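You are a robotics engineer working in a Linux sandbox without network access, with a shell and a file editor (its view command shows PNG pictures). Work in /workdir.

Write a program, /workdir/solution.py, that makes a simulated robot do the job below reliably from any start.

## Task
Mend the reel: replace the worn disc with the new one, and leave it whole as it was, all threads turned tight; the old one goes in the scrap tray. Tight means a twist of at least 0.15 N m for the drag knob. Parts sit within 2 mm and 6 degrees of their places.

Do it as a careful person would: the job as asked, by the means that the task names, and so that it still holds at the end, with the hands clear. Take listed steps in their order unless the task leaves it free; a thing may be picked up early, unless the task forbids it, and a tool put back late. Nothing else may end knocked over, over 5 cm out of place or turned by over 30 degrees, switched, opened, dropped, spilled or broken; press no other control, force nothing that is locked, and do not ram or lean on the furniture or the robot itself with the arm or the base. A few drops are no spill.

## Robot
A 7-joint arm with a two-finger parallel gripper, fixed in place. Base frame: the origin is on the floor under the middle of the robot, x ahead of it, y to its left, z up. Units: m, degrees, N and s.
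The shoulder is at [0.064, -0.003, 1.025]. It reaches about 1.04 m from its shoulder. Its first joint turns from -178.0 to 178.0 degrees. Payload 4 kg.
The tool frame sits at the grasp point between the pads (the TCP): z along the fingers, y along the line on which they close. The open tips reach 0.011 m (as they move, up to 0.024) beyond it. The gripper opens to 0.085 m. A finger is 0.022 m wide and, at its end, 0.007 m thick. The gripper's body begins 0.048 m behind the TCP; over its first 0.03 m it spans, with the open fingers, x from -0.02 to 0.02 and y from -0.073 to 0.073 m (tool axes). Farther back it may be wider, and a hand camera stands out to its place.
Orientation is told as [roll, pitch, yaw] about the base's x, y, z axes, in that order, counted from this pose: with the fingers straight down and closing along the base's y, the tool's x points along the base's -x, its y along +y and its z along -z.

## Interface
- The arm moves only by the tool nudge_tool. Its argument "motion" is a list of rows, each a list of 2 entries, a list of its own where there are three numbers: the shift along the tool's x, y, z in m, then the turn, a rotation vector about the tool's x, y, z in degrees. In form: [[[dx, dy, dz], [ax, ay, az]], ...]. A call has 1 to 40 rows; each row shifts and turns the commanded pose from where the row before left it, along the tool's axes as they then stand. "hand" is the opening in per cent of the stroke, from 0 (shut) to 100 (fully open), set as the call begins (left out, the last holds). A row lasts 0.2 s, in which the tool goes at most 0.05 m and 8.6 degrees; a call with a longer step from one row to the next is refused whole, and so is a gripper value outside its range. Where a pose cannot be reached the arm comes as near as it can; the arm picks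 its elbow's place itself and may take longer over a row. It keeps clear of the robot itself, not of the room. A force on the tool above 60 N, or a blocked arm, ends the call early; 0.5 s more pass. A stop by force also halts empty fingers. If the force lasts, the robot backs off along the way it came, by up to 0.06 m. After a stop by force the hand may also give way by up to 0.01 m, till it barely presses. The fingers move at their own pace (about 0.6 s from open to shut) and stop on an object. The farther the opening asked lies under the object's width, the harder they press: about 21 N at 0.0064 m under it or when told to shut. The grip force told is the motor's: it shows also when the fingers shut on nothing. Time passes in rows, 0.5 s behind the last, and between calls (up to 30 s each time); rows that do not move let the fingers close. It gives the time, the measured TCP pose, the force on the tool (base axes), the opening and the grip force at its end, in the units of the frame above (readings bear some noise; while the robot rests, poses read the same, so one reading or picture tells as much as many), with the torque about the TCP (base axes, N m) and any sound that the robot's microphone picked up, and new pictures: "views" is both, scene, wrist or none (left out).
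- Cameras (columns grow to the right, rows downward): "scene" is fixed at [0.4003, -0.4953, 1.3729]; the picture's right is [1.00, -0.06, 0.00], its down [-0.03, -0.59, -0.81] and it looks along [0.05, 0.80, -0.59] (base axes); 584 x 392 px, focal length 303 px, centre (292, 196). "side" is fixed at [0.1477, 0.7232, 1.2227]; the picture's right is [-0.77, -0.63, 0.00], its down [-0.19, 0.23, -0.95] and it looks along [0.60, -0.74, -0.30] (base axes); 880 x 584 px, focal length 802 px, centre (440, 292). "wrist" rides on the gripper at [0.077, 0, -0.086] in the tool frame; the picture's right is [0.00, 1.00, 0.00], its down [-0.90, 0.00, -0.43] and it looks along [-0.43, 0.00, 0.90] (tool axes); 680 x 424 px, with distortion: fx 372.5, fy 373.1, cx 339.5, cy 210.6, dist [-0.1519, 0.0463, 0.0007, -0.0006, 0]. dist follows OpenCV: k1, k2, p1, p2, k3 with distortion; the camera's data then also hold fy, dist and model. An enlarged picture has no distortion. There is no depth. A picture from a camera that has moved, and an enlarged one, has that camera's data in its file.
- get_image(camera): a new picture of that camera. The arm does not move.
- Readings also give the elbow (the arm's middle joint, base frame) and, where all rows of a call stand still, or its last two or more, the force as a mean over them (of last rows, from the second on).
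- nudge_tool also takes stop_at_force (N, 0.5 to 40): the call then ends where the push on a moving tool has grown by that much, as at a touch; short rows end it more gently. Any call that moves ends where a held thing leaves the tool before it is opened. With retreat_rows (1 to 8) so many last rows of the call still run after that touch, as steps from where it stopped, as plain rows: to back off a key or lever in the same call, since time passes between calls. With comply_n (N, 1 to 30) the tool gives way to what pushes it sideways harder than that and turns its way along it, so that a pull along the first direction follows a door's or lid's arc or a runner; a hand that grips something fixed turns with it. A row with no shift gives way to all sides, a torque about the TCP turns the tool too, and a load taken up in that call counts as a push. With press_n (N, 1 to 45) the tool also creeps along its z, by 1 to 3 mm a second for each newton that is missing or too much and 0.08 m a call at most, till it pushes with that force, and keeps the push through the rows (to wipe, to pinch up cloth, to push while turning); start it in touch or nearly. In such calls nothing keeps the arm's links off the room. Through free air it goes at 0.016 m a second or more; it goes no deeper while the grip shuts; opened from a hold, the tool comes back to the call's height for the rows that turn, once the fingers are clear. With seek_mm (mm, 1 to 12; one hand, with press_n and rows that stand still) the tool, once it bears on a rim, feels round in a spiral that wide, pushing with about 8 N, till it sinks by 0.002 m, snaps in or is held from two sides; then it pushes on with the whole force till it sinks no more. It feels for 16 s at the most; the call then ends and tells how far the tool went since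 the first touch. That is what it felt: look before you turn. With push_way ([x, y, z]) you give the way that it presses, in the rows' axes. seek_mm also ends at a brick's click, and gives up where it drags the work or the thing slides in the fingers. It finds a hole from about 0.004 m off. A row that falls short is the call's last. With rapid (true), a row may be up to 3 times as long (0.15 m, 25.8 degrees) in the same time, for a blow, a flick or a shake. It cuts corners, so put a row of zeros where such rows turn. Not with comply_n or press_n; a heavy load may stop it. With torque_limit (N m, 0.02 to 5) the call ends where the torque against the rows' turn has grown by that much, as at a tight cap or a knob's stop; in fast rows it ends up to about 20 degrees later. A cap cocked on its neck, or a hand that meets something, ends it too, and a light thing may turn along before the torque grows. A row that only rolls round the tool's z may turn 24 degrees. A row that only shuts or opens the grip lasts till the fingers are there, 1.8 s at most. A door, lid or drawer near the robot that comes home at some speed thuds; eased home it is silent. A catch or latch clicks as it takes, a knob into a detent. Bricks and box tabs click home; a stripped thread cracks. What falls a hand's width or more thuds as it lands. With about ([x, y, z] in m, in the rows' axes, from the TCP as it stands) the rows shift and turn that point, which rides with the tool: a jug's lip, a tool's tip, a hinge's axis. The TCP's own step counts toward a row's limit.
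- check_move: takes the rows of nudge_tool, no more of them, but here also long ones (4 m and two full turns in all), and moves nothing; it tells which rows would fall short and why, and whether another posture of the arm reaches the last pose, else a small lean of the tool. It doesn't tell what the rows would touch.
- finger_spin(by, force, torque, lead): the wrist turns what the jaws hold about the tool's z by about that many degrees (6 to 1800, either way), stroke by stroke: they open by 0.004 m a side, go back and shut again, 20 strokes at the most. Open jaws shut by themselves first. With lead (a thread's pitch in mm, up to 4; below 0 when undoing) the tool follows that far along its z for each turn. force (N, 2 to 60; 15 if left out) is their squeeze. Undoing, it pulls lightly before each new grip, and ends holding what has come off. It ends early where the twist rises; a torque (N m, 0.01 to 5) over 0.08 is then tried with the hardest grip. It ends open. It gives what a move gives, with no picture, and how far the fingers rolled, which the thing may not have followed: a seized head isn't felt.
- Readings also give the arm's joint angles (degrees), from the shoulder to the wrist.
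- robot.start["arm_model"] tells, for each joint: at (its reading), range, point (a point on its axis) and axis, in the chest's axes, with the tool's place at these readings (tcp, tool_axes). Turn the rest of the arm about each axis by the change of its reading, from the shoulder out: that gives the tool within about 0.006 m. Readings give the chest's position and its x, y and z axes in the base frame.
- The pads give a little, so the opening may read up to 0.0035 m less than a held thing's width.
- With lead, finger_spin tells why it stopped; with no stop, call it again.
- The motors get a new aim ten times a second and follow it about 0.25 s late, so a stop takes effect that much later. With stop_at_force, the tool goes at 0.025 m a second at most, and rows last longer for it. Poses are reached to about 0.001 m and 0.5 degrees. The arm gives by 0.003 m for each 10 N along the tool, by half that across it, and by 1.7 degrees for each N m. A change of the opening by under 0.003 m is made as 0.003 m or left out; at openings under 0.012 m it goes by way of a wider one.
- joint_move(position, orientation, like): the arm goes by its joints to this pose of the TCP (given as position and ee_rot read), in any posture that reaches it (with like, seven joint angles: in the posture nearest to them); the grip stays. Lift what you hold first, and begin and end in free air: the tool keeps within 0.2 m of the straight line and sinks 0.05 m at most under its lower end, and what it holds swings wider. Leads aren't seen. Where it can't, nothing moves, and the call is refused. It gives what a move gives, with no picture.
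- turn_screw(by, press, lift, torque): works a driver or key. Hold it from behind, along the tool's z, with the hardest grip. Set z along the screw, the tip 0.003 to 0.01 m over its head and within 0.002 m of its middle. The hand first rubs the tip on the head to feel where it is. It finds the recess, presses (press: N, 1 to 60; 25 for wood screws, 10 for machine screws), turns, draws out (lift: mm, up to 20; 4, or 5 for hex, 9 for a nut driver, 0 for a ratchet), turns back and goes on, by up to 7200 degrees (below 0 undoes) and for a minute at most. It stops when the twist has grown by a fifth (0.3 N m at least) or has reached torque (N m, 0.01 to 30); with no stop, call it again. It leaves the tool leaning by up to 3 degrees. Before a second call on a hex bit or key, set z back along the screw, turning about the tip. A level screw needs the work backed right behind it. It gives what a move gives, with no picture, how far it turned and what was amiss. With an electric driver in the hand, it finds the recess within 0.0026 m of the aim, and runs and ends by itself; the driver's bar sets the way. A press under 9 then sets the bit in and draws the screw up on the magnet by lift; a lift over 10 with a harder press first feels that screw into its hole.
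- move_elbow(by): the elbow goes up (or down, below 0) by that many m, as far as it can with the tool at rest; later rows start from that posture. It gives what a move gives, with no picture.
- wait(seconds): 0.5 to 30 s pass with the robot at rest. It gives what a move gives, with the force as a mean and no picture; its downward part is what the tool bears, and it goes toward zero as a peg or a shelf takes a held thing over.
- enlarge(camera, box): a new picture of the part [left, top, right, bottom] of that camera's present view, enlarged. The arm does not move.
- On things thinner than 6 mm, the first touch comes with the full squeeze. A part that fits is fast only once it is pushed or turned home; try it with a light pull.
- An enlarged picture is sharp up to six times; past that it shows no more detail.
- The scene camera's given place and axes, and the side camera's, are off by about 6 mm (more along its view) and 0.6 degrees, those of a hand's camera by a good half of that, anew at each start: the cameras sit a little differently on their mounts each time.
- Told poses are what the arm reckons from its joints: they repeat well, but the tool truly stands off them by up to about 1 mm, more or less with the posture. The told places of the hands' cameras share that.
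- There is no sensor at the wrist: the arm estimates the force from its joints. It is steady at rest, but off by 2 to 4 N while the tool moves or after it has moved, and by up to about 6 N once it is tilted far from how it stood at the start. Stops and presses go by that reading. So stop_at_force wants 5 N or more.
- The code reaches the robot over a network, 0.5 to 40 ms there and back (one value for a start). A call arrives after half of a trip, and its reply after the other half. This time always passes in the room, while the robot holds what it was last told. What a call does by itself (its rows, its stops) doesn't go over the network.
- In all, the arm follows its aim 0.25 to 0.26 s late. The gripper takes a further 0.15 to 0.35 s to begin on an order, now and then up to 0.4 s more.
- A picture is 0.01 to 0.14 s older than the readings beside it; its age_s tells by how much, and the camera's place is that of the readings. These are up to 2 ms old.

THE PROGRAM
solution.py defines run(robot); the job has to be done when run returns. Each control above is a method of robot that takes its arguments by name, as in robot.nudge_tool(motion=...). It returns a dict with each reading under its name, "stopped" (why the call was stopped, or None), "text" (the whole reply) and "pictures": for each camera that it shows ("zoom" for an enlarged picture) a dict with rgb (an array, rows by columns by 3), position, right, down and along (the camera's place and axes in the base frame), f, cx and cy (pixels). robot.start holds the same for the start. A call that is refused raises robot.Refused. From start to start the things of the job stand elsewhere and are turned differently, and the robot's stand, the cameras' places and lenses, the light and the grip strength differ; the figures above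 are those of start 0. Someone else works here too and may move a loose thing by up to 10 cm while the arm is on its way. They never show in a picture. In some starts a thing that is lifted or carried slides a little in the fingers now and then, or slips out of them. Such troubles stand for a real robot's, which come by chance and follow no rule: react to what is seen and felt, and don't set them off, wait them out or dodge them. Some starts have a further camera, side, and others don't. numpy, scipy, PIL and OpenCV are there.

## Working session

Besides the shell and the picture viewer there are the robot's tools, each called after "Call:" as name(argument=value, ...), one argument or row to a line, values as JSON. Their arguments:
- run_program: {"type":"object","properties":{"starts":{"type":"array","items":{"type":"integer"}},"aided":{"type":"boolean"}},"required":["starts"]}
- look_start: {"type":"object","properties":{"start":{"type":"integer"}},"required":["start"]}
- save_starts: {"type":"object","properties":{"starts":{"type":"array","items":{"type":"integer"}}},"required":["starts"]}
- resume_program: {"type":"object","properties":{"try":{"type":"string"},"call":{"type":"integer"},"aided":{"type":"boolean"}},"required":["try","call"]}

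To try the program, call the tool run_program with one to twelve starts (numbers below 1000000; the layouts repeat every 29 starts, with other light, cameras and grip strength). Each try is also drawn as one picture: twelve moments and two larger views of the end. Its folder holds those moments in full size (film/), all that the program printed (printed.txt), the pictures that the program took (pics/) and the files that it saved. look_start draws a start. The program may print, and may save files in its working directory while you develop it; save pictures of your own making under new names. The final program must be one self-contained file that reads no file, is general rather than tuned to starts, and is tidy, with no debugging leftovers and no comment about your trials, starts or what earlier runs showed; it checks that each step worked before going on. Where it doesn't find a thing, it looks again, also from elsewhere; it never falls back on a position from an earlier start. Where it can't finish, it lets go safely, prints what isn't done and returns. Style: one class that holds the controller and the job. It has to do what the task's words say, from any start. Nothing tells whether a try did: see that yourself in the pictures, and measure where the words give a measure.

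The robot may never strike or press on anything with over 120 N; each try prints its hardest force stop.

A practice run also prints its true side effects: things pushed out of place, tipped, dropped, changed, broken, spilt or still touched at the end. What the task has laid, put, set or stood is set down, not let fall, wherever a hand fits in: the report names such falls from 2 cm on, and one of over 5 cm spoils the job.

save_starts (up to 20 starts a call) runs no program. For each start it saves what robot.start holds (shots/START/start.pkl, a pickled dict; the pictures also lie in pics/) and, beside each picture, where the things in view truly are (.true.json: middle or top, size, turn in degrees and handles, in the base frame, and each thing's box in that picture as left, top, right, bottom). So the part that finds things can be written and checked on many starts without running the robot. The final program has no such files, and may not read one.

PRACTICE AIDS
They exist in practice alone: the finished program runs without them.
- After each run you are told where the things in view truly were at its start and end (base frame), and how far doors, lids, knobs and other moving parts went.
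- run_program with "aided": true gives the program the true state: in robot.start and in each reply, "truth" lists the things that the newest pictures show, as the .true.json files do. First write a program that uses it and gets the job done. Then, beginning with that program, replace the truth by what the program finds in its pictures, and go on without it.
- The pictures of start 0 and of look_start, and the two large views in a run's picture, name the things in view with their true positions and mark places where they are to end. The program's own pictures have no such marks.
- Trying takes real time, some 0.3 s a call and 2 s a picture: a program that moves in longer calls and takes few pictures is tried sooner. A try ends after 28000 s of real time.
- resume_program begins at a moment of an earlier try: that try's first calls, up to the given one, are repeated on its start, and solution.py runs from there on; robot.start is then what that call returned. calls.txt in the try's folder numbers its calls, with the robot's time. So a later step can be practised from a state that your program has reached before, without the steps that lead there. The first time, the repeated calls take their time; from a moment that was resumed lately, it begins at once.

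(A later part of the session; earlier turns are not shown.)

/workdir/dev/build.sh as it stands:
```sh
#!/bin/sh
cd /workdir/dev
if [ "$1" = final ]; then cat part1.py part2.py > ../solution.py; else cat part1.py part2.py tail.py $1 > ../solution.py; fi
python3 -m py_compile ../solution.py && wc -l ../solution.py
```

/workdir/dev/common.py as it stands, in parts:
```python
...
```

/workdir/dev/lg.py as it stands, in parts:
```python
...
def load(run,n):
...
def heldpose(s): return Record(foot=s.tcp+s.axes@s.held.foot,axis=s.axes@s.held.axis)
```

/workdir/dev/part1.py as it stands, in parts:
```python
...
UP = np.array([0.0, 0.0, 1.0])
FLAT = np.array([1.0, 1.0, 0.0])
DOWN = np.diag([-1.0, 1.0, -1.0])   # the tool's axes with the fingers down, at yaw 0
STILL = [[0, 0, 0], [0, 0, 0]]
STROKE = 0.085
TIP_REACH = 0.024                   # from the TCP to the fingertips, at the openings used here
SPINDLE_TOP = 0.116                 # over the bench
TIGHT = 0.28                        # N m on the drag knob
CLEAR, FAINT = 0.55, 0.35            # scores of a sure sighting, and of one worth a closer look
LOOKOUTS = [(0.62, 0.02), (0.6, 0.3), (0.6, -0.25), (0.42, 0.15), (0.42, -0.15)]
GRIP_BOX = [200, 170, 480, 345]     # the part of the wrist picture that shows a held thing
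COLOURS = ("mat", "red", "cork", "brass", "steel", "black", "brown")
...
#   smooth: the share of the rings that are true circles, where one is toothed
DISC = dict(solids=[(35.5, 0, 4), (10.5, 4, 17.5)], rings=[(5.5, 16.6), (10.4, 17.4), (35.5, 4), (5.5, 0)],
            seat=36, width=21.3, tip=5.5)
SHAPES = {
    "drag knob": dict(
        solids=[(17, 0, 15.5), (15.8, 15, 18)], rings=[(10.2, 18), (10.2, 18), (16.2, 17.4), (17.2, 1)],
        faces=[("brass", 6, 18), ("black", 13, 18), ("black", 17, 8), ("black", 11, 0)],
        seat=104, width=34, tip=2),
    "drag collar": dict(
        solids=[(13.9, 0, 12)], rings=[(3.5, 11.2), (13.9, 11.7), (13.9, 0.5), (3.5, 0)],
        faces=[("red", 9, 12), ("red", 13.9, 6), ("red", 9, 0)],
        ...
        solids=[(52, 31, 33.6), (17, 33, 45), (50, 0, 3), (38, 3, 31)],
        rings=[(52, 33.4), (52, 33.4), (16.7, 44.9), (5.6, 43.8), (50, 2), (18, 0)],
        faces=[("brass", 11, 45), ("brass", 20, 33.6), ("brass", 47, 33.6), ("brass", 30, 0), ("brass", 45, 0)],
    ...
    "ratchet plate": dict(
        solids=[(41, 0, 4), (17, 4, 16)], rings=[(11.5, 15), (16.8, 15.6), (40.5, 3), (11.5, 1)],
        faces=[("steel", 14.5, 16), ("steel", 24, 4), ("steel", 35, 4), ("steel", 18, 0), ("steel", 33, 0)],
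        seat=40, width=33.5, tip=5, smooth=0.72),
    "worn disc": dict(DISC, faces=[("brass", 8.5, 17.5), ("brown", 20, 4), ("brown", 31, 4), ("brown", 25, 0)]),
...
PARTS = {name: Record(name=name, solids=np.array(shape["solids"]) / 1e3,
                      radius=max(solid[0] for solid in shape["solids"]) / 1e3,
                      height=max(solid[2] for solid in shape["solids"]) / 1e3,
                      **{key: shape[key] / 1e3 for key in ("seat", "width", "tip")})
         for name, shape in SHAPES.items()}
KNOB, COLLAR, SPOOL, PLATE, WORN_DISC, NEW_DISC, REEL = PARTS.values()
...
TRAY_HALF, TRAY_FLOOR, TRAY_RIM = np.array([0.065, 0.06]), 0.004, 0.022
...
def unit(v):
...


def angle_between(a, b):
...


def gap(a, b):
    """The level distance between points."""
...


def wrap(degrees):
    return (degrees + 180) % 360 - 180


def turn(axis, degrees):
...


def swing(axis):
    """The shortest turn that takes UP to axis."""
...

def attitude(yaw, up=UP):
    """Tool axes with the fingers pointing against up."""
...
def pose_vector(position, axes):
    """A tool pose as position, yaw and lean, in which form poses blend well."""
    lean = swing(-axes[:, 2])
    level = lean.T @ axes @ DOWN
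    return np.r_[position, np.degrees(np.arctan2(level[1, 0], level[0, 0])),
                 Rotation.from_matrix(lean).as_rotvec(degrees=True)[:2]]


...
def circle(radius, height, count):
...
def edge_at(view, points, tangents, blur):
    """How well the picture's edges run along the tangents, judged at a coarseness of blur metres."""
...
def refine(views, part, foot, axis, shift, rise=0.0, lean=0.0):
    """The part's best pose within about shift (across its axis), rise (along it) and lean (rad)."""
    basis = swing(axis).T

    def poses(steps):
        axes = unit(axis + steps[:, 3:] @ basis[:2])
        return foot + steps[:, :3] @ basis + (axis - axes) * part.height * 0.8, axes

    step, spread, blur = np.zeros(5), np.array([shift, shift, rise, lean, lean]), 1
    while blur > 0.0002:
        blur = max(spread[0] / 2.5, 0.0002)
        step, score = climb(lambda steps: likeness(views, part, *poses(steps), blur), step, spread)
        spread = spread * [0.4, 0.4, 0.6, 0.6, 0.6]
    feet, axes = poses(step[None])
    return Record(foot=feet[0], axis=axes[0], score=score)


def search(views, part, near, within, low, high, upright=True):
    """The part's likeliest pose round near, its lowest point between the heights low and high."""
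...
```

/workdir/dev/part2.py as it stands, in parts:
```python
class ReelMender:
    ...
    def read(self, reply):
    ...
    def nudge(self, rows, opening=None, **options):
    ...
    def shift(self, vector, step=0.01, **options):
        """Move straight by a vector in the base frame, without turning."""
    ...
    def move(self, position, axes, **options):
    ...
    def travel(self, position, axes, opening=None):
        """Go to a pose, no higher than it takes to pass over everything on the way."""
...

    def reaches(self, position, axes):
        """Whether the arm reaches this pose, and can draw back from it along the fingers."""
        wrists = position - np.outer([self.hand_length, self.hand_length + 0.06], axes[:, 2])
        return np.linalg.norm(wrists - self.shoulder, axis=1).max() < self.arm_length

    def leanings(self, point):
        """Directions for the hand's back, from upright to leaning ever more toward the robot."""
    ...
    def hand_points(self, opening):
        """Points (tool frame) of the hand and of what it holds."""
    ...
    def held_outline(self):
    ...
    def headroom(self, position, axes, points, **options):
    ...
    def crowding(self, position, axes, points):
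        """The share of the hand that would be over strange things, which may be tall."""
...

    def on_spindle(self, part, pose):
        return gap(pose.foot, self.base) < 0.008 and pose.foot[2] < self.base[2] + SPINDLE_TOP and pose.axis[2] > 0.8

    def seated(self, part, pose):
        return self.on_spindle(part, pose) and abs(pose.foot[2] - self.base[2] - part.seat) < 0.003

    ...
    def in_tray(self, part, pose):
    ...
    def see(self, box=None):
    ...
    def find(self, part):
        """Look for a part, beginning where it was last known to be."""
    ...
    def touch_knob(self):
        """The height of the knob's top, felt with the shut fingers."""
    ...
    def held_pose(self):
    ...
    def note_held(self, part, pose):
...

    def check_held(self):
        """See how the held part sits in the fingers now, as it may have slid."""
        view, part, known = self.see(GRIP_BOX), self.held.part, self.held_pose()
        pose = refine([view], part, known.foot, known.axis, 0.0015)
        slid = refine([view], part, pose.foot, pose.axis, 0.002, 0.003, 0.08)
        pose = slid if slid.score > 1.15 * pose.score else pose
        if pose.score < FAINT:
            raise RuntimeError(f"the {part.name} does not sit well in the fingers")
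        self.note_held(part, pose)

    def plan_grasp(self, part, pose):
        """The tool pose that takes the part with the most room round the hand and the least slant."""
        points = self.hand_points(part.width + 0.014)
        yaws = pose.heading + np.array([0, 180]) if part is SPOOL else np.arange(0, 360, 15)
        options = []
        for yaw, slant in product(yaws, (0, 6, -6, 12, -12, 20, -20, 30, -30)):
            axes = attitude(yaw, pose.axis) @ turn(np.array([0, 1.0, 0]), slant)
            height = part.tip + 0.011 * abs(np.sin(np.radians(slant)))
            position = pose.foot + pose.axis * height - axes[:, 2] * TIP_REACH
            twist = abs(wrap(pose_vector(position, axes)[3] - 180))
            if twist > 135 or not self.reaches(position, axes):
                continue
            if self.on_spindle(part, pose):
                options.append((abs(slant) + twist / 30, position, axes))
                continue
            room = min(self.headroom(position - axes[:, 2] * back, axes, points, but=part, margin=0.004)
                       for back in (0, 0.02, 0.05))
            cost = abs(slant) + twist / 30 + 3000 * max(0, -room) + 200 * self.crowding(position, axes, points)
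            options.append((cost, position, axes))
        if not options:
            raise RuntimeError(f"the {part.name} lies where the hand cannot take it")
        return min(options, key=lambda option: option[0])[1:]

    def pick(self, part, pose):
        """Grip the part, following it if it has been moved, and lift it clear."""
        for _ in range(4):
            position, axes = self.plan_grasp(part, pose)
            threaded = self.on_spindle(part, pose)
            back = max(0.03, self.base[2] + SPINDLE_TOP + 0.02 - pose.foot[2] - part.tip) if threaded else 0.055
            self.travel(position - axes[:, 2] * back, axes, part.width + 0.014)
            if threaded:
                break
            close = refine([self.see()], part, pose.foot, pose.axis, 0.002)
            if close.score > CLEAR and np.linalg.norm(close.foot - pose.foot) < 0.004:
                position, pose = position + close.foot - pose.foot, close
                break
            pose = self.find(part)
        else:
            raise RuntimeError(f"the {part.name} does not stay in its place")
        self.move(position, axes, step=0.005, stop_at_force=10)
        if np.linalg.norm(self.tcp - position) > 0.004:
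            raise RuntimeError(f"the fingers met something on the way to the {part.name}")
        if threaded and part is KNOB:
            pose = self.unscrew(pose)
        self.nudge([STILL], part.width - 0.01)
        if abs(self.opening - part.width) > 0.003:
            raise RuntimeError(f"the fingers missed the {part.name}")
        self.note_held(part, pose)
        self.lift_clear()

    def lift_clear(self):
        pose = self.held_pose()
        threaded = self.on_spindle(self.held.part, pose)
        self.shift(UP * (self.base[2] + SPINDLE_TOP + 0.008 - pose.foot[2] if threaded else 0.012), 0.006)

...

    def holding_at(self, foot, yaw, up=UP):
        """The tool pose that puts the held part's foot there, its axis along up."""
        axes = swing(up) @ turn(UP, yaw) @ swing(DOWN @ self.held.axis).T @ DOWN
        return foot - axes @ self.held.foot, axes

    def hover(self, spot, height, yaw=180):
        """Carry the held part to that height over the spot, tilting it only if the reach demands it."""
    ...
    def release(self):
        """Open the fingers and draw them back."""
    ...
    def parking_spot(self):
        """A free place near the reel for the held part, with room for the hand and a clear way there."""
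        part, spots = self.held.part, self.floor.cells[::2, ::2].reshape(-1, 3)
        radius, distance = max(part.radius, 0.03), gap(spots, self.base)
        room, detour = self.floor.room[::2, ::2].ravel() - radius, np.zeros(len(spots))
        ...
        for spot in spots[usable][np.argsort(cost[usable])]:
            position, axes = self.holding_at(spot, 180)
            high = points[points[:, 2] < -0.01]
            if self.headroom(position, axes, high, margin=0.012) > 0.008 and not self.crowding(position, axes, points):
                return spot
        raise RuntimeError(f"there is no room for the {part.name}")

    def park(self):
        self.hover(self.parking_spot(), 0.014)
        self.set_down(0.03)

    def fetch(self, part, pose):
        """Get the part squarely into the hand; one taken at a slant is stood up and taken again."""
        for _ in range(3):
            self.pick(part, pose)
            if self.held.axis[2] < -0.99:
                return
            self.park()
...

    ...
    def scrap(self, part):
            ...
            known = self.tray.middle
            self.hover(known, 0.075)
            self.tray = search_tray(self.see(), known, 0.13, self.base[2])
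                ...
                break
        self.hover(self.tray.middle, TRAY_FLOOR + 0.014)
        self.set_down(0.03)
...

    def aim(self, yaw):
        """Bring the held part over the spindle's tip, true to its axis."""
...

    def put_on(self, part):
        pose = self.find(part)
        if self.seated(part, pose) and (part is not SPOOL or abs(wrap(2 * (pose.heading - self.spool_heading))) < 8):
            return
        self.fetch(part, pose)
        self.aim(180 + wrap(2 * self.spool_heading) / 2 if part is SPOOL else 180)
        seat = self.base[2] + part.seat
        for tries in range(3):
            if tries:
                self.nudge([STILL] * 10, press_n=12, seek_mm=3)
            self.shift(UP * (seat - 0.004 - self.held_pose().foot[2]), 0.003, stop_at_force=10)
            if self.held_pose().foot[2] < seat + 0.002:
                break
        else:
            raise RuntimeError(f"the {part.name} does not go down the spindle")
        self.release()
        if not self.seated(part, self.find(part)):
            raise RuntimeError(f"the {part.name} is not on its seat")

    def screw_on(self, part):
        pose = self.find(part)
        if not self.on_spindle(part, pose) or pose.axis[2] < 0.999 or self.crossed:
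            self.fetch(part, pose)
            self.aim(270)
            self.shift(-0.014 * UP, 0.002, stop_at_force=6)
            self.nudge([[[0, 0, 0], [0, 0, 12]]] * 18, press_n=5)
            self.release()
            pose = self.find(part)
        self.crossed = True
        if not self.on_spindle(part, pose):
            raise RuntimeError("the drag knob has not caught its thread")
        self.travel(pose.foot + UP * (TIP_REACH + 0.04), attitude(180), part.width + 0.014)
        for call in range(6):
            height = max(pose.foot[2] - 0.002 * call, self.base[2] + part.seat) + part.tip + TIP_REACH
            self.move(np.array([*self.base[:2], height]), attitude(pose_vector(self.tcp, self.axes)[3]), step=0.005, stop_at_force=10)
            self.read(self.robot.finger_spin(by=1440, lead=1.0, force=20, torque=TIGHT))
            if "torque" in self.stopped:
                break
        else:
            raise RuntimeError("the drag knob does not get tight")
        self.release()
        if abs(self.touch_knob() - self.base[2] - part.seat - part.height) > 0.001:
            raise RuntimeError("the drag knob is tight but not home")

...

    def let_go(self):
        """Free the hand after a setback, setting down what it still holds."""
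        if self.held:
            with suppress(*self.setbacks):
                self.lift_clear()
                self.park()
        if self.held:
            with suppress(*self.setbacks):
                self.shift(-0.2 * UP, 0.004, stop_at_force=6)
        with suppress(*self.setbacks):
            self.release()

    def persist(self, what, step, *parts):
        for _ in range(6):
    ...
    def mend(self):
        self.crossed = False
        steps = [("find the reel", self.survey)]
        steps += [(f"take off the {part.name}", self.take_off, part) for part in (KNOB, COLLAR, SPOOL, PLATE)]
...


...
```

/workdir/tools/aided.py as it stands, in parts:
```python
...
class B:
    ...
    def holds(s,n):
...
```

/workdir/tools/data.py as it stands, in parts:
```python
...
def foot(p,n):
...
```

```bash
cd /workdir; cat > dev/t7.py <<'E'
from lg import *
def mouth(b,h,t): return [(b,t-1),(b+1,t),(h-0.7,t),(h,t-0.7)]
MO={'new disc':mouth(5.35,11,17.5),'ratchet plate':mouth(11.35,17,16),'line spool':mouth(5.35,17,45),'drag collar':mouth(3.35,14,12),'drag knob':[(10,18),(10,18),(15.5,18),(16,17.4)]}
for k in MO: SHAPES[k]=dict(SHAPES[k],rings=MO[k]+[(1,0)],faces=SHAPES[k]['faces'][:1],smooth=1)
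for n in (23,27,31,34,37,40,46,50):
    v,s,t=load('010_start14',n); h=heldpose(s); part=s.held.part
    a=refine([v],part,h.foot,h.axis,0.0015)
    ray=unit(a.foot+a.axis*part.height-v.origin); ray/=-ray[2]
    out=[]
    for d in np.arange(-3,5.1,1):
        b=refine([v],part,a.foot+ray*d/1e3,a.axis,0.0004); out.append(b.score)
    print(n,part.name,np.round(h.foot*1e3,1),np.round(a.foot*1e3,1),np.round(out,2),np.round(ray,2),t[part.name]['centre'],t[part.name]['foot_top_z'])
E
cd dev; python3 t7.py | sed 's/np.float64//g'
```

```text
23 new disc [609.1 198.9 858.2] [608.5 199.2 858.2] [0.57 0.61 0.64 0.64 0.63 0.52 0.44 0.41 0.42] [-0.76 -0.   -1.  ] [0.609, 0.2, 0.867] [0.858, 0.876]
27 ratchet plate [610.8 198.6 858.2] [610.2 198.5 858.2] [0.41 0.5  0.55 0.56 0.53 0.48 0.37 0.36 0.33] [-0.74 -0.01 -1.  ] [0.61, 0.199, 0.866] [0.858, 0.874]
31 line spool [611.2 200.5 856.7] [611.  200.1 856.7] [0.48 0.51 0.56 0.68 0.69 0.59 0.42 0.39 0.4 ] [-0.75 -0.   -1.  ] [0.611, 0.201, 0.884] [0.857, 0.91]
34 line spool [610.2 200.  857.2] [610.2 199.9 857.2] [0.47 0.5  0.53 0.64 0.64 0.54 0.39 0.35 0.35] [-0.74  0.   -1.  ] [0.61, 0.2, 0.884] [0.858, 0.911]
37 line spool [610.4 199.3 857.1] [611.  199.2 857.1] [0.51 0.53 0.58 0.6  0.66 0.58 0.43 0.4  0.39] [-0.73  0.   -1.  ] [0.61, 0.2, 0.884] [0.857, 0.91]
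40 line spool [609.5 198.3 855.9] [611.3 198.  855.9] [0.42 0.48 0.51 0.54 0.49 0.65 0.73 0.71 0.54] [-0.73  0.01 -1.  ] [0.609, 0.198, 0.88] [0.853, 0.907]
46 drag collar [610.1 199.9 856.9] [610.5 199.9 856.9] [0.49 0.54 0.59 0.66 0.63 0.53 0.44 0.4  0.39] [-0.74 -0.   -1.  ] [0.611, 0.201, 0.863] [0.857, 0.869]
50 drag knob [610.1 198.4 857.5] [610.4 198.2 857.5] [0.68 0.8  0.85 0.86 0.81 0.74 0.65 0.54 0.48] [-0.   -0.78 -1.  ] [0.61, 0.199, 0.867] [0.858, 0.876]
```

```bash
cd /workdir/dev; time python3 t5.py | sed 's/np.float64//g' | cut -c1-200 > /tmp/t5_old.txt; python3 - <<'E'
s=open('part1.py').read()
s=s.replace('''DISC = dict(solids=[(35.5, 0, 4), (10.5, 4, 17.5)], rings=[(5.5, 16.6), (10.4, 17.4), (35.5, 4), (5.5, 0)],
            seat=36, width=21.3, tip=5.5)''','''DISC = dict(solids=[(36, 0, 4), (11, 4, 17.5)], seat=36, width=21.8, tip=5.5,
            rings=[(5.35, 16.5), (6.35, 17.5), (10.3, 17.5), (11, 16.8), (35.6, 4), (35.6, 4), (5.5, 0)])''')
s=s.replace("rings=[(10.2, 18), (10.2, 18), (16.2, 17.4), (17.2, 1)]","rings=[(10.05, 18), (10.05, 18), (16, 17.4), (17.2, 1)]")
s=s.replace("solids=[(13.9, 0, 12)], rings=[(3.5, 11.2), (13.9, 11.7), (13.9, 0.5), (3.5, 0)]","solids=[(14, 0, 12)], rings=[(3.35, 11), (4.35, 12), (13.3, 12), (14, 11.3), (14, 0.6), (3.5, 0)]")
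s=s.replace("rings=[(52, 33.4), (52, 33.4), (16.7, 44.9), (5.6, 43.8), (50, 2), (18, 0)]","rings=[(5.35, 44), (6.35, 45), (16.3, 45), (17, 44.3), (52, 33.4), (52, 33.4), (50, 2), (18, 0)]")
s=s.replace("rings=[(11.5, 15), (16.8, 15.6), (40.5, 3), (11.5, 1)]","rings=[(11.35, 15), (12.35, 16), (16.3, 16), (17, 15.3), (40.5, 3), (11.5, 1)]")
s=s.replace("smooth=0.72","smooth=0.8")
s=s.replace('''    """The part's best pose within about shift (across its axis), rise (along it) and lean (rad)."""
    basis = swing(axis).T
''','''    """The part's best pose within about shift (across its axis), rise (toward the eye) and lean (rad)."""
    basis = np.r_[swing(axis).T[:2], [unit(views[0].origin - foot - axis * part.height)]]
''')
s=s.replace("(axis - axes) * part.height * 0.8","(axis - axes) * part.height")
open('part1.py','w').write(s)
E
python3 t5.py | sed 's/np.float64//g' | cut -c1-200 > /tmp/t5_new.txt; grep '^(' /tmp/t5_old.txt; echo; grep '^(' /tmp/t5_new.txt
```

```text
('drag collar', 'bench', 'centre') [0.96, 0.96, 0.96, 0.97]
('drag collar', 'bench', 'no') [0.0, 0.0, 0.0, 0.0, 0.0, 0.0, 0.0, 0.0, 0.0, 0.23]
('drag collar', 'bench', 'side') [0.15, 0.19, 0.89, 0.91, 0.93, 0.95, 0.95]
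('drag collar', 'spindle', 'dz') [(-3.2), (-3.0), (-2.4), (-1.6), (-1.5), (-1.3), (-1.1), (-0.9), (-0.2)]
('drag collar', 'spindle', 'no') [0.0, 0.0, 0.0, 0.0, 0.0, 0.0, 0.0, 0.0, 0.0, 0.0, 0.0, 0.0]
('drag collar', 'spindle', 'top') [0.62, 0.62, 0.66, 0.67, 0.67, 0.69, 0.69, 0.7, 0.7]
('drag knob', 'bench', 'centre') [0.91, 0.92, 0.93, 0.93]
('drag knob', 'bench', 'no') [0.3, 0.31, 0.33, 0.42]
('drag knob', 'bench', 'side') [0.88, 0.88, 0.89, 0.91, 0.93, 0.96, 0.96, 0.97, 0.97, 0.98, 0.98, 0.98, 0.99]
('drag knob', 'spindle', 'no') [0.09, 0.1, 0.1, 0.11, 0.12, 0.12, 0.12, 0.15, 0.15, 0.16, 0.17, 0.19]
('line spool', 'bench', 'centre') [0.83, 0.84, 0.84, 0.85, 0.89]
('line spool', 'bench', 'no') [0.0, 0.0, 0.0, 0.01, 0.09, 0.11, 0.11, 0.13, 0.21, 0.23, 0.25, 0.28]
('line spool', 'spindle', 'dz') [(-0.9), (0.1), (0.2), (0.3), (0.3), (0.3), (0.9), (2.6), (2.7)]
('line spool', 'spindle', 'no') [0.0, 0.04, 0.04, 0.05, 0.08, 0.09, 0.09, 0.09, 0.11, 0.14, 0.19, 0.29]
('line spool', 'spindle', 'top') [0.65, 0.65, 0.66, 0.67, 0.69, 0.7, 0.7, 0.71, 0.71]
('line spool', 'spindle', 'under') [0.38, 0.39, 0.42, 0.43, 0.45, 0.46, 0.48, 0.48, 0.52]
('new disc', 'bench', 'centre') [1.0, 1.01, 1.02, 1.02]
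('new disc', 'bench', 'no') [0.02, 0.02, 0.03, 0.1, 0.11, 0.11, 0.11, 0.12, 0.14, 0.18, 0.19, 0.24]
('new disc', 'spindle', 'dz') [(1.3), (2.2), (2.6), (2.8)]
('new disc', 'spindle', 'no') [0.08, 0.08, 0.09, 0.1, 0.13, 0.13, 0.14, 0.14, 0.15, 0.16, 0.17, 0.18]
('new disc', 'spindle', 'top') [0.77, 0.79, 0.79, 0.8]
('new disc', 'spindle', 'under') [0.0, 0.08, 0.08, 0.1, 0.11, 0.12, 0.12, 0.14, 0.14, 0.14, 0.15, 0.15]
('ratchet plate', 'bench', 'centre') [0.84, 0.87, 0.88, 0.89]
('ratchet plate', 'bench', 'no') [0.22, 0.22, 0.23, 0.23, 0.24, 0.24, 0.26, 0.27, 0.28, 0.29, 0.29, 0.31]
('ratchet plate', 'spindle', 'dz') [(5.7), (5.8), (6.0), (6.2), (6.3), (6.3), (6.5), (6.6)]
('ratchet plate', 'spindle', 'no') [0.18, 0.19, 0.19, 0.2, 0.22, 0.24, 0.25, 0.28, 0.42, 0.42, 0.47, 0.52]
('ratchet plate', 'spindle', 'top') [0.81, 0.84, 0.84, 0.88, 0.88, 0.88, 0.89, 0.9]
('ratchet plate', 'spindle', 'under') [0.0, 0.05, 0.06, 0.06, 0.08, 0.11]
('worn disc', 'bench', 'no') [0.13, 0.13, 0.13, 0.14, 0.14, 0.14, 0.14, 0.17, 0.18, 0.19, 0.19, 0.19]
('worn disc', 'bench', 'side') [0.32, 0.65, 0.74, 0.75]
('worn disc', 'spindle', 'dz') [(4.9), (5.5), (5.7), (6.0)]
('worn disc', 'spindle', 'no') [0.08, 0.08, 0.08, 0.08, 0.1, 0.18, 0.18, 0.19, 0.35, 0.35, 0.35, 0.35]
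('worn disc', 'spindle', 'top') [0.7, 0.7, 0.71, 0.73]
('worn disc', 'spindle', 'under') [0.16, 0.16, 0.17, 0.21]

('drag collar', 'bench', 'centre') [0.94, 0.95, 0.95, 0.96]
('drag collar', 'bench', 'no') [0.0, 0.0, 0.0, 0.0, 0.0, 0.0, 0.0, 0.0, 0.0, 0.28]
('drag collar', 'bench', 'side') [0.14, 0.15, 0.83, 0.85, 0.88, 0.91, 0.91]
('drag collar', 'spindle', 'dz') [(-1.8), (-0.4), (-0.4), (0.0), (0.2), (0.3), (0.4), (0.7), (1.5)]
('drag collar', 'spindle', 'no') [0.0, 0.0, 0.0, 0.0, 0.0, 0.0, 0.0, 0.0, 0.0, 0.0, 0.0, 0.0]
('drag collar', 'spindle', 'top') [0.62, 0.63, 0.65, 0.65, 0.66, 0.67, 0.68, 0.7, 0.7]
('drag knob', 'bench', 'centre') [0.9, 0.91, 0.93, 0.93]
('drag knob', 'bench', 'no') [0.29, 0.32, 0.36, 0.41]
('drag knob', 'bench', 'side') [0.88, 0.88, 0.89, 0.91, 0.93, 0.95, 0.95, 0.96, 0.96, 0.97, 0.98, 0.98, 0.98]
('drag knob', 'spindle', 'no') [0.07, 0.07, 0.09, 0.1, 0.1, 0.12, 0.13, 0.14, 0.16, 0.16, 0.17, 0.22]
('line spool', 'bench', 'centre') [0.78, 0.8, 0.8, 0.81, 0.82]
('line spool', 'bench', 'no') [0.0, 0.0, 0.0, 0.01, 0.13, 0.14, 0.14, 0.17, 0.22, 0.24, 0.27, 0.28]
('line spool', 'spindle', 'dz') [(-0.9), (-0.1), (0.0), (0.4), (0.5), (0.7), (1.0), (2.9), (2.9)]
('line spool', 'spindle', 'no') [0.0, 0.05, 0.05, 0.06, 0.09, 0.09, 0.1, 0.1, 0.1, 0.11, 0.2, 0.34]
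('line spool', 'spindle', 'top') [0.6, 0.62, 0.62, 0.62, 0.64, 0.64, 0.64, 0.64, 0.65]
('line spool', 'spindle', 'under') [0.3, 0.3, 0.34, 0.35, 0.35, 0.38, 0.39, 0.4, 0.4]
('new disc', 'bench', 'centre') [0.96, 0.97, 0.98, 0.98]
('new disc', 'bench', 'no') [0.01, 0.02, 0.03, 0.11, 0.12, 0.12, 0.12, 0.12, 0.13, 0.18, 0.18, 0.21]
('new disc', 'spindle', 'dz') [(-0.2), (1.0), (1.4), (1.8)]
('new disc', 'spindle', 'no') [0.06, 0.06, 0.08, 0.1, 0.11, 0.11, 0.13, 0.13, 0.13, 0.13, 0.13, 0.16]
('new disc', 'spindle', 'top') [0.73, 0.74, 0.75, 0.75]
('new disc', 'spindle', 'under') [0.0, 0.08, 0.08, 0.09, 0.09, 0.1, 0.11, 0.11, 0.13, 0.13, 0.13, 0.14]
('ratchet plate', 'bench', 'centre') [0.76, 0.78, 0.79, 0.8]
('ratchet plate', 'bench', 'no') [0.23, 0.24, 0.24, 0.24, 0.24, 0.25, 0.25, 0.26, 0.26, 0.28, 0.29, 0.29]
('ratchet plate', 'spindle', 'dz') [(4.2), (4.8), (5.4), (5.5), (5.6), (5.9), (6.3), (6.7)]
('ratchet plate', 'spindle', 'no') [0.12, 0.13, 0.13, 0.13, 0.2, 0.24, 0.25, 0.25, 0.28, 0.32, 0.33, 0.35]
('ratchet plate', 'spindle', 'top') [0.66, 0.67, 0.68, 0.71, 0.72, 0.72, 0.74, 0.75]
('ratchet plate', 'spindle', 'under') [0.0, 0.06, 0.06, 0.08, 0.09, 0.1]
('worn disc', 'bench', 'no') [0.12, 0.13, 0.14, 0.14, 0.14, 0.15, 0.15, 0.16, 0.17, 0.18, 0.19, 0.19]
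('worn disc', 'bench', 'side') [0.31, 0.67, 0.75, 0.75]
('worn disc', 'spindle', 'dz') [(-6.9), (4.3), (4.7), (4.9)]
('worn disc', 'spindle', 'no') [0.06, 0.07, 0.07, 0.07, 0.07, 0.17, 0.17, 0.19, 0.33, 0.34, 0.34, 0.35]
('worn disc', 'spindle', 'top') [0.66, 0.67, 0.67, 0.68]
('worn disc', 'spindle', 'under') [0.15, 0.16, 0.16, 0.16]
real	1m40.335s
user	1m47.871s
sys	0m6.965s
```

```bash
cd /workdir/dev; cat > t8.py <<'E'
from lg import *
rng=np.random.default_rng(1)
def check(view,part,known):
    pose = refine([view], part, known.foot, known.axis, 0.0015)
    for lean in (0,0, 0.06):
        slid = refine([view], part, pose.foot, pose.axis, 0.003, 0.004, lean)
        pose = slid if slid.score > 1.08 * pose.score else pose
    return pose
for n in (23,27,31,34,37,40,46,50):
    v,s,t=load('010_start14',n); h=heldpose(s); part=s.held.part
    t0=time.time(); a=check(v,part,h)
    print(n,part.name,np.round(h.foot*1e3,1),np.round(a.foot*1e3,1),'%.1f %.2f'%(angle_between(a.axis,h.axis),a.score),t[part.name]['centre'],t[part.name]['foot_top_z'],'%.1fs'%(time.time()-t0))
    for dz,dx,dp in ((3,0,0),(6,0,0),(4,3,0),(4,-3,0),(3,0,6),(3,0,-6)):
        ax=turn(s.axes[:,1],dp)@a.axis
        k=Record(foot=a.foot+(a.axis-ax)*part.height*0.9+UP*dz/1e3+s.axes[:,0]*dx/1e3,axis=ax); b=check(v,part,k)
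        print('     ',np.round((b.foot-a.foot)*1e3,1),'%.1f %.2f'%(angle_between(a.axis,b.axis),b.score),end='')
    print()
E
python3 t8.py
```

```text
23 new disc [609.1 198.9 858.2] [608.5 199.1 858.2] 0.0 0.54 [0.609, 0.2, 0.867] [0.858, 0.876] 0.3s
      [1.1 0.1 1.3] 0.0 0.56      [1.  0.1 1.3] 0.0 0.56      [1.  0.1 1.3] 0.0 0.56      [1.1 0.1 1.3] 0.0 0.56      [1.3 0.1 1.4] 0.6 0.56      [1.2 0.2 1.4] 0.5 0.56
27 ratchet plate [610.8 198.6 858.2] [610.2 198.5 858.2] 0.0 0.60 [0.61, 0.199, 0.866] [0.858, 0.874] 0.2s
      [ 0.1 -0.   0.1] 0.0 0.60      [ 0.1 -0.   0.1] 0.0 0.60      [ 0.1 -0.   0.1] 0.0 0.60      [ 0.1 -0.   0.1] 0.0 0.60      [3.9 0.  3.3] 6.0 0.40      [-4.8 -0.4 -4.4] 6.0 0.44
31 line spool [611.2 200.5 856.7] [611.  200.1 856.7] 0.0 0.37 [0.611, 0.201, 0.884] [0.857, 0.91] 0.4s
      [-0.3  0.  -0.5] 0.0 0.40      [-0.3  0.  -0.5] 0.0 0.40      [-0.3  0.  -0.5] 0.0 0.40      [-0.3  0.  -0.5] 0.0 0.40      [7.2 0.1 3.5] 6.0 0.28      [-8.7 -0.2 -5.3] 6.0 0.25
34 line spool [610.2 200.  857.2] [613.4 199.9 858. ] 3.2 0.38 [0.61, 0.2, 0.884] [0.858, 0.911] 0.4s
      [0. 0. 0.] 0.0 0.38      [0.1 0.  0.1] 0.0 0.38      [0.1 0.  0.1] 0.0 0.38      [0. 0. 0.] 0.0 0.38      [-5.6  2.  -2.5] 5.2 0.35      [-0.7  0.1 -0.6] 0.4 0.38
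37 line spool [610.4 199.3 857.1] [611.1 199.2 857.1] 0.0 0.35 [0.61, 0.2, 0.884] [0.857, 0.91] 0.4s
      [-0. -0. -0.] 0.0 0.35      [ 0.3 -0.2  0.3] 0.0 0.35      [-0. -0. -0.] 0.0 0.35      [1.1 0.5 0.7] 1.1 0.38      [1.  0.5 0.6] 1.1 0.38      [-9.6  0.4 -6.6] 6.0 0.26
40 line spool [609.5 198.3 855.9] [608.9 197.7 852.7] 0.0 0.47 [0.609, 0.198, 0.88] [0.853, 0.907] 0.4s
      [-0. -0. -0.] 0.0 0.47      [-0. -0. -0.] 0.0 0.47      [-0.  0. -0.] 0.0 0.47      [-0. -0. -0.] 0.0 0.47      [ 1.  -0.3  0.3] 1.1 0.49      [-4.5  0.1  0.2] 6.0 0.28
46 drag collar [610.1 199.9 856.9] [610.5 199.9 856.9] 0.0 0.66 [0.611, 0.201, 0.863] [0.857, 0.869] 0.3s
      [-0.3  0.  -0.4] 0.0 0.67      [-0.3 -0.  -0.4] 0.0 0.67      [-0.3 -0.  -0.4] 0.0 0.67      [-0.2  0.  -0.3] 0.0 0.67      [-0.5 -0.  -0.6] 0.5 0.67      [-0.5 -0.1 -0.7] 0.5 0.67
50 drag knob [610.1 198.4 857.5] [610.3 198.2 857.5] 0.0 0.77 [0.61, 0.199, 0.867] [0.858, 0.876] 0.2s
      [-0.   0.1  0.2] 0.0 0.77      [-0.   0.1  0.1] 0.0 0.77      [-0.  0.  0.] 0.0 0.77      [-0. -0. -0.] 0.0 0.77      [-0.2 -2.  -1.5] 2.5 0.80      [-0.2 -2.  -1.6] 2.6 0.80
```

```bash
cd /workdir/dev; cat > t7.py <<'E'
from lg import *
from scipy.ndimage import maximum_filter
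for n,name in ((22,'new disc'),(23,'new disc'),(20,'worn disc'),(30,'line spool'),(33,'line spool'),(36,'line spool'),(31,'line spool'),(26,'ratchet plate'),(27,'ratchet plate'),(49,'drag knob'),(50,'drag knob')):
    v,s,t=load('010_start14',n); part=PARTS[name]; v.colours[:]=True
    h=heldpose(s) if s.held else s.places[name]
    b=refine([v],part,h.foot,h.axis,0.0015)
    B=swing(b.axis).T
    rs=np.arange(part.radius*1e3-3,part.radius*1e3+2,0.1); zs=np.arange(36 if part is SPOOL else 18 if part is KNOB else 7,-1,-0.1)
    ring=circle(1,0,120); tan=unit(np.cross(UP,ring))
    m=np.zeros((len(zs),len(rs)))
    for i,z in enumerate(zs):
        P=b.foot+(rs[:,None,None]*ring+[0,0,z])/1e3@B
        m[i]=edge_at(v,P,np.broadcast_to(tan@B,P.shape),0.0001).mean(1)
    pk=np.argwhere((m==maximum_filter(m,7))); pk=sorted(pk,key=lambda q:-m[q[0],q[1]])[:4]
    print(n,name,'%.2f'%b.score,[(round(rs[j],2),round(zs[i],1),round(m[i,j],2)) for i,j in pk])
E
python3 t7.py | sed 's/np.float64//g'
```

```text
22 new disc 0.80 [((35.8), (3.4), (0.9))]
23 new disc 0.57 [((35.4), (4.2), (0.4)), ((36.1), (3.3), (0.36)), ((36.2), (1.5), (0.36)), ((36.5), (2.9), (0.34))]
20 worn disc 0.98 [((36.1), (3.1), (1.11)), ((33.0), (4.7), (0.38)), ((33.0), (-0.6), (0.37))]
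30 line spool 0.65 [((52.1), (32.5), (0.84)), ((50.4), (12.4), (0.31)), ((53.2), (7.7), (0.28)), ((52.5), (8.9), (0.27))]
33 line spool 0.66 [((52.1), (32.3), (0.82)), ((50.6), (12.1), (0.29)), ((52.7), (8.7), (0.26)), ((52.7), (8.3), (0.26))]
36 line spool 0.68 [((52.0), (32.6), (0.83)), ((50.4), (12.4), (0.3)), ((52.5), (9.3), (0.26)), ((53.3), (6.9), (0.26))]
31 line spool 0.47 [((51.9), (33.2), (0.21)), ((52.6), (32.1), (0.18)), ((52.8), (29.8), (0.1)), ((51.9), (35.2), (0.1))]
26 ratchet plate 0.77 [((42.7), (0.0), (0.49)), ((41.6), (1.8), (0.46)), ((40.4), (4.1), (0.42)), ((39.5), (5.9), (0.41))]
27 ratchet plate 0.60 [((39.5), (4.4), (0.23)), ((39.4), (3.0), (0.22)), ((39.4), (2.0), (0.2)), ((39.0), (-0.6), (0.12))]
49 drag knob 0.90 [((15.9), (17.7), (0.83)), ((17.1), (15.0), (0.73)), ((17.7), (13.4), (0.66)), ((17.4), (4.4), (0.55))]
50 drag knob 0.77 [((16.1), (17.3), (0.68)), ((15.6), (18.0), (0.67)), ((17.9), (15.3), (0.36)), ((14.0), (13.6), (0.32))]
```

```bash
cd /workdir/dev; python3 - <<'E'
s=open('part1.py').read()
s=s.replace("(35.6, 4), (35.6, 4), (5.5, 0)","(35.4, 4), (36, 3.3), (5.5, 0)")
s=s.replace("(52, 33.4), (52, 33.4)","(51.7, 33), (52, 32.5)").replace("33.6)","33)")
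s=s.replace("CLEAR, FAINT = 0.55, 0.35            #","CLEAR, FAINT = 0.5, 0.33            #")
s=s.replace("GRIP_BOX = [200, 170, 480, 345] ","GRIP_BOX = [180, 140, 500, 340] ")
open('part1.py','w').write(s)
E
sed -i 's/part=s.held.part$/part=s.held.part; v.colours[:]=True/' t8.py; python3 t8.py
```

```text
23 new disc [609.1 198.9 858.2] [608.5 199.1 858.2] 0.0 0.58 [0.609, 0.2, 0.867] [0.858, 0.876] 0.3s
      [0.5 0.1 0.6] 0.0 0.58      [0.5 0.1 0.7] 0.0 0.58      [0.5 0.1 0.7] 0.0 0.58      [0.5 0.1 0.7] 0.0 0.58      [0.5 0.  0.7] 0.1 0.58      [-4.2  0.1 -3.2] 6.0 0.38
27 ratchet plate [610.8 198.6 858.2] [610.2 198.5 858.2] 0.0 0.60 [0.61, 0.199, 0.866] [0.858, 0.874] 0.3s
      [ 0. -0.  0.] 0.0 0.60      [ 0.1 -0.   0.2] 0.0 0.60      [ 0.1 -0.   0.1] 0.0 0.60      [ 0.1 -0.   0.2] 0.0 0.60      [-4.5  0.5 -4.5] 4.9 0.47      [-4.8 -0.4 -4.3] 6.0 0.44
31 line spool [611.2 200.5 856.7] [611.  200.1 856.7] 0.0 0.47 [0.611, 0.201, 0.884] [0.857, 0.91] 0.4s
      [ 0.1 -0.   0.1] 0.0 0.47      [ 0.1 -0.   0.1] 0.0 0.47      [ 0. -0.  0.] 0.0 0.47      [0.  0.  0.1] 0.0 0.47      [0.9 0.1 0. ] 1.1 0.49      [-8.9 -0.2 -5.6] 6.0 0.31
34 line spool [610.2 200.  857.2] [610.2 199.9 857.2] 0.0 0.45 [0.61, 0.2, 0.884] [0.858, 0.911] 0.4s
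      [-0. -0. -0.] 0.0 0.45      [ 0. -0.  0.] 0.0 0.45      [0. 0. 0.] 0.0 0.45      [-0.  0. -0.] 0.0 0.45      [-0.8 -0.7 -0.7] 1.0 0.45      [-4.9 -0.  -0.5] 6.0 0.28
37 line spool [610.4 199.3 857.1] [611.  199.2 857.1] 0.0 0.44 [0.61, 0.2, 0.884] [0.857, 0.91] 0.4s
      [0.2 0.  0.3] 0.0 0.44      [0.2 0.  0.3] 0.0 0.44      [ 0.2 -0.   0.2] 0.0 0.44      [0.1 0.  0.2] 0.0 0.44      [-0.   0.1  0.2] 0.2 0.45      [-9.2  0.3 -6.2] 6.0 0.33
40 line spool [609.5 198.3 855.9] [609.3 197.7 853.2] 0.0 0.53 [0.609, 0.198, 0.88] [0.853, 0.907] 0.4s
      [ 0. -0. -0.] 0.0 0.53      [-0. -0. -0.] 0.0 0.53      [-0.  -0.  -0.1] 0.0 0.53      [ 0. -0.  0.] 0.0 0.53      [ 1.  -0.4  0.2] 1.1 0.55      [ 1.  -0.4  0.3] 1.1 0.56
46 drag collar [610.1 199.9 856.9] [610.5 199.9 856.9] 0.0 0.66 [0.611, 0.201, 0.863] [0.857, 0.869] 0.3s
      [-0.3  0.  -0.4] 0.0 0.67      [-0.2  0.  -0.3] 0.0 0.67      [-0.3 -0.  -0.4] 0.0 0.67      [-0.2  0.  -0.3] 0.0 0.67      [-0.5 -0.  -0.6] 0.5 0.67      [-0.5 -0.1 -0.7] 0.5 0.67
50 drag knob [610.1 198.4 857.5] [610.3 198.2 857.5] 0.0 0.77 [0.61, 0.199, 0.867] [0.858, 0.876] 0.2s
      [-0.   0.1  0.2] 0.0 0.77      [-0.  0.  0.] 0.0 0.77      [-0.  0.  0.] 0.0 0.77      [-0.   0.1  0.1] 0.0 0.77      [-0.2 -2.  -1.5] 2.5 0.80      [-0.2 -2.  -1.6] 2.6 0.80
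```

```bash
cd /workdir/dev; python3 - <<'E'
import re
s=open('part1.py').read()
s=s.replace('''FLAT = np.array([1.0, 1.0, 0.0])
''','''FLAT = np.array([1.0, 1.0, 0.0])
ACROSS = np.array([0.0, 1.0, 0.0])  # the line on which the fingers close, in the tool frame
''')
s=s.replace('''SPINDLE_TOP =''','''LEAN_LIMITS = (-30, 50)             # of the hand at the bench, its camera beneath and above
SPINDLE_TOP =''',1)
s=s.replace('''def wrap(degrees):''','''def azimuth(v):
    return np.degrees(np.arctan2(v[1], v[0]))


def wrap(degrees):''')
s=s.replace('''    return np.r_[position, np.degrees(np.arctan2(level[1, 0], level[0, 0])),
                 Rotation.from_matrix(lean).as_rotvec(degrees=True)[:2]]''','''    return np.r_[position, azimuth(level[:, 0]), Rotation.from_matrix(lean).as_rotvec(degrees=True)[:2]]''')
open('part1.py','w').write(s)

s=open('part2.py').read()
def sub(name,new):
    global s
    m=re.search(r'    def %s\(self.*?(?=\n    def |\n    # ---|\n\ndef run)'%name,s,re.S)
    s=s[:m.start()]+new.strip('\n')+'\n'+s[m.end():]
sub('on_spindle','''
    def on_spindle(self, pose):
        return gap(pose.foot, self.base) < 0.008 and pose.foot[2] < self.base[2] + SPINDLE_TOP and pose.axis[2] > 0.8
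''')
s=s.replace('self.on_spindle(part, pose)','self.on_spindle(pose)').replace('self.on_spindle(self.held.part, pose)','self.on_spindle(pose)')
sub('reaches','''
    def reaches(self, position, axes):
        """Whether the arm reaches this pose, and can draw back from it along the fingers."""
        wrists = position - np.outer([self.hand_length, self.hand_length + 0.06], axes[:, 2]) - self.shoulder
        return np.linalg.norm(wrists, axis=1).max() < self.arm_length and gap(wrists, np.zeros(3)).min() > 0.25
''')
sub('check_held','''
    def check_held(self):
        """See how the held part sits in the fingers now, as it may have slid."""
        view, part, known = self.see(GRIP_BOX), self.held.part, self.held_pose()
        view.colours[:] = True
        pose = refine([view], part, known.foot, known.axis, 0.0015)
        for lean in (0, 0, 0.1, 0.1):
            slid = refine([view], part, pose.foot, pose.axis, 0.003, 0.004, lean)
            pose = slid if slid.score > 1.1 * pose.score else pose
        if pose.score < FAINT:
            raise RuntimeError(f"the {part.name} does not sit well in the fingers")
        self.note_held(part, pose)
''')
sub('plan_grasp','''
    def grasps(self, part, pose):
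        """Tool poses that pinch the part's round side, each with its slant against the part's axis."""
        plain = part in (KNOB, COLLAR)
        yaws = pose.heading + np.array([0, 180]) if part is SPOOL else azimuth(pose.axis) + np.arange(0, 360, 15)
        slants = [0, 6, -6, 12, -12] + [sign * angle for angle in range(20, 181 if plain else 91, 10) for sign in (1, -1)]
        for yaw, slant in product(yaws, slants):
            axes, sine = attitude(yaw, pose.axis) @ turn(ACROSS, slant), abs(np.sin(np.radians(slant)))
            height = min(part.tip + 0.011 * sine, part.height / 2 if plain else 1)
            tip = pose.foot + pose.axis * (height if abs(slant) < 90 else part.height - height)
            yield tip + axes[:, 2] * (0.006 * sine ** 2 - TIP_REACH), axes, slant

    def plan_grasp(self, part, pose):
        """The grasp with room round the hand that lets the part be set down most nearly upright."""
        points = self.hand_points(part.width + 0.014)
        options = []
        for position, axes, slant in self.grasps(part, pose):
            twist, lean = abs(wrap(pose_vector(position, axes)[3] - 180)), angle_between(-axes[:, 2], UP)
            if twist > 135 or lean > 45 or not self.reaches(position, axes):
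                continue
            cost = abs(slant - np.clip(slant, *LEAN_LIMITS)) + 0.6 * abs(slant) + 0.4 * lean + twist / 30
            if not self.on_spindle(pose):
                room = min(self.headroom(position - axes[:, 2] * back, axes, points, but=part, margin=0.004)
                           for back in (0, 0.02, 0.05))
                cost += 10000 * max(0, -room) + 200 * self.crowding(position, axes, points)
            options.append((cost, position, axes))
        if not options:
            raise RuntimeError(f"the {part.name} lies where the hand cannot take it")
        return min(options, key=lambda option: option[0])[1:]
''')
s=s.replace("if close.score > CLEAR and np.linalg","if close.score > FAINT and np.linalg")
sub('holding_at','''
    def holding_at(self, foot, yaw):
        """The tool pose that holds the part upright with its foot there."""
        axes = turn(UP, yaw) @ swing(DOWN @ self.held.axis).T @ DOWN
        return foot - axes @ self.held.foot, axes
''')
sub('hover','''
    def resting_at(self, spot):
        """The tool pose that rests the held part on the spot, as nearly upright as the hand can."""
        slant = np.degrees(np.arctan2(self.held.axis[0], -self.held.axis[2]))
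        for lean in np.arange(np.clip(slant, *LEAN_LIMITS), LEAN_LIMITS[1] + 1, 2):
            axes = attitude(azimuth(self.shoulder - spot)) @ turn(ACROSS, lean)
            outline = self.held_outline() @ axes.T
            position = spot - [*outline.mean(0)[:2], outline[:, 2].min()]
            if self.reaches(position, axes):
                return position, axes
        raise RuntimeError("a place is out of reach")
''')
s=s.replace('''            position, axes = self.holding_at(spot, 180)
            high = points[points[:, 2] < -0.01]
            if self.headroom(position, axes, high, margin=0.012) > 0.008 and not self.crowding(position, axes, points):
                return spot
''','''            with suppress(RuntimeError):
                pose = self.resting_at(spot)
                if self.headroom(*pose, points[points[:, 2] < -0.01], margin=0.012) > 0.008 and (
                        not self.crowding(*pose, points)):
                    return spot
''')
s=s.replace("self.hover(self.parking_spot(), 0.014)","self.travel(*self.resting_at(self.parking_spot() + 0.014 * UP))")
s=s.replace("self.hover(known, 0.075)","self.travel(*self.resting_at(known + 0.075 * UP))")
s=s.replace("self.hover(self.tray.middle, TRAY_FLOOR + 0.014)","self.travel(*self.resting_at(self.tray.middle + (TRAY_FLOOR + 0.014) * UP))")
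s=s.replace('''        pose = self.find(part)
        if self.in_tray(part, pose):
            return
        self.pick(part, pose)
''','''        self.pick(part, self.find(part))
''')
s=s.replace('''        for _ in range(3):
            self.pick(part, pose)
            if self.held.axis''','''        for _ in range(5):
            self.pick(part, pose)
            if self.held.axis''')
s=s.replace('''        for _ in range(3):
            pose = self.find(part)
            if self.standing''','''        for _ in range(5):
            pose = self.find(part)
            if self.standing''')
sub('put_on','''
    def put_on(self, part):
        pose = self.find(part)
        if self.seated(part, pose) and (part is not SPOOL or abs(wrap(2 * (pose.heading - self.spool_heading))) < 8):
            return
        self.fetch(part, pose)
        self.aim(180 + wrap(2 * self.spool_heading) / 2 if part is SPOOL else 180)
        seat = self.base[2] + part.seat
        for tries in range(3):
            if tries:
                self.nudge([STILL] * 10, press_n=12, seek_mm=3)
            self.shift(UP * (seat - 0.004 - self.held_pose().foot[2]), 0.003, stop_at_force=10)
            if self.held_pose().foot[2] < seat + 0.002 + 0.003 * tries:
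                break
        else:
            raise RuntimeError(f"the {part.name} does not go down the spindle")
        self.release()
        if not self.seated(part, self.find(part)):
            raise RuntimeError(f"the {part.name} is not on its seat")
''')
sub('screw_on','''
    def screw_on(self, part):
        self.fetch(part, self.find(part))
        self.aim(270)
        self.shift(-0.014 * UP, 0.002, stop_at_force=6)
        self.nudge([[[0, 0, 0], [0, 0, 12]]] * 18, press_n=5)
        self.release()
        pose = self.find(part)
        if not self.on_spindle(pose):
            raise RuntimeError("the drag knob has not caught its thread")
        self.travel(pose.foot + UP * (TIP_REACH + 0.04), attitude(180), part.width + 0.014)
        for call in range(6):
            height = max(pose.foot[2] - self.base[2] - 0.002 * call, part.seat) + part.tip + TIP_REACH
            upright = attitude(pose_vector(self.tcp, self.axes)[3])
            self.move(self.base + UP * height, upright, step=0.005, stop_at_force=10)
            self.read(self.robot.finger_spin(by=1440, lead=1.0, force=20, torque=TIGHT))
            if "torque" in self.stopped:
                break
        else:
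            raise RuntimeError("the drag knob does not get tight")
        self.release()
        if abs(self.touch_knob() - self.base[2] - part.seat - part.height) > 0.001:
            raise RuntimeError("the drag knob is tight but not home")
''')
s=s.replace("        self.crossed = False\n","")
sub('let_go','''
    def let_go(self):
        """Free the hand after a setback, setting down what it still holds."""
        if self.held:
            with suppress(*self.setbacks):
                self.lift_clear()
                return self.park()
        with suppress(*self.setbacks):
            if self.held:
                self.shift(-0.2 * UP, 0.004, stop_at_force=6)
        with suppress(*self.setbacks):
            self.release()
''')
open('part2.py','w').write(s)
E
./build.sh; python3 - <<'E'
import sys; sys.path.insert(0,'/workdir/dev')
from part1 import *
print(attitude(180)[:,0], attitude(azimuth(np.array([-1,-.3,0])))[:,0], (attitude(180)@turn(ACROSS,30)).round(2))
print(KNOB in (KNOB,COLLAR))
try: print(SPOOL in (KNOB,COLLAR))
except Exception as e: print(e)
E
```

```text
1107 ../solution.py
[ 1.0000000e+00 -1.2246468e-16  0.0000000e+00] [0.95782629 0.28734789 0.        ] [[ 0.87 -0.    0.5 ]
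 [-0.   -1.   -0.  ]
 [ 0.5   0.   -0.87]]
True
False
```

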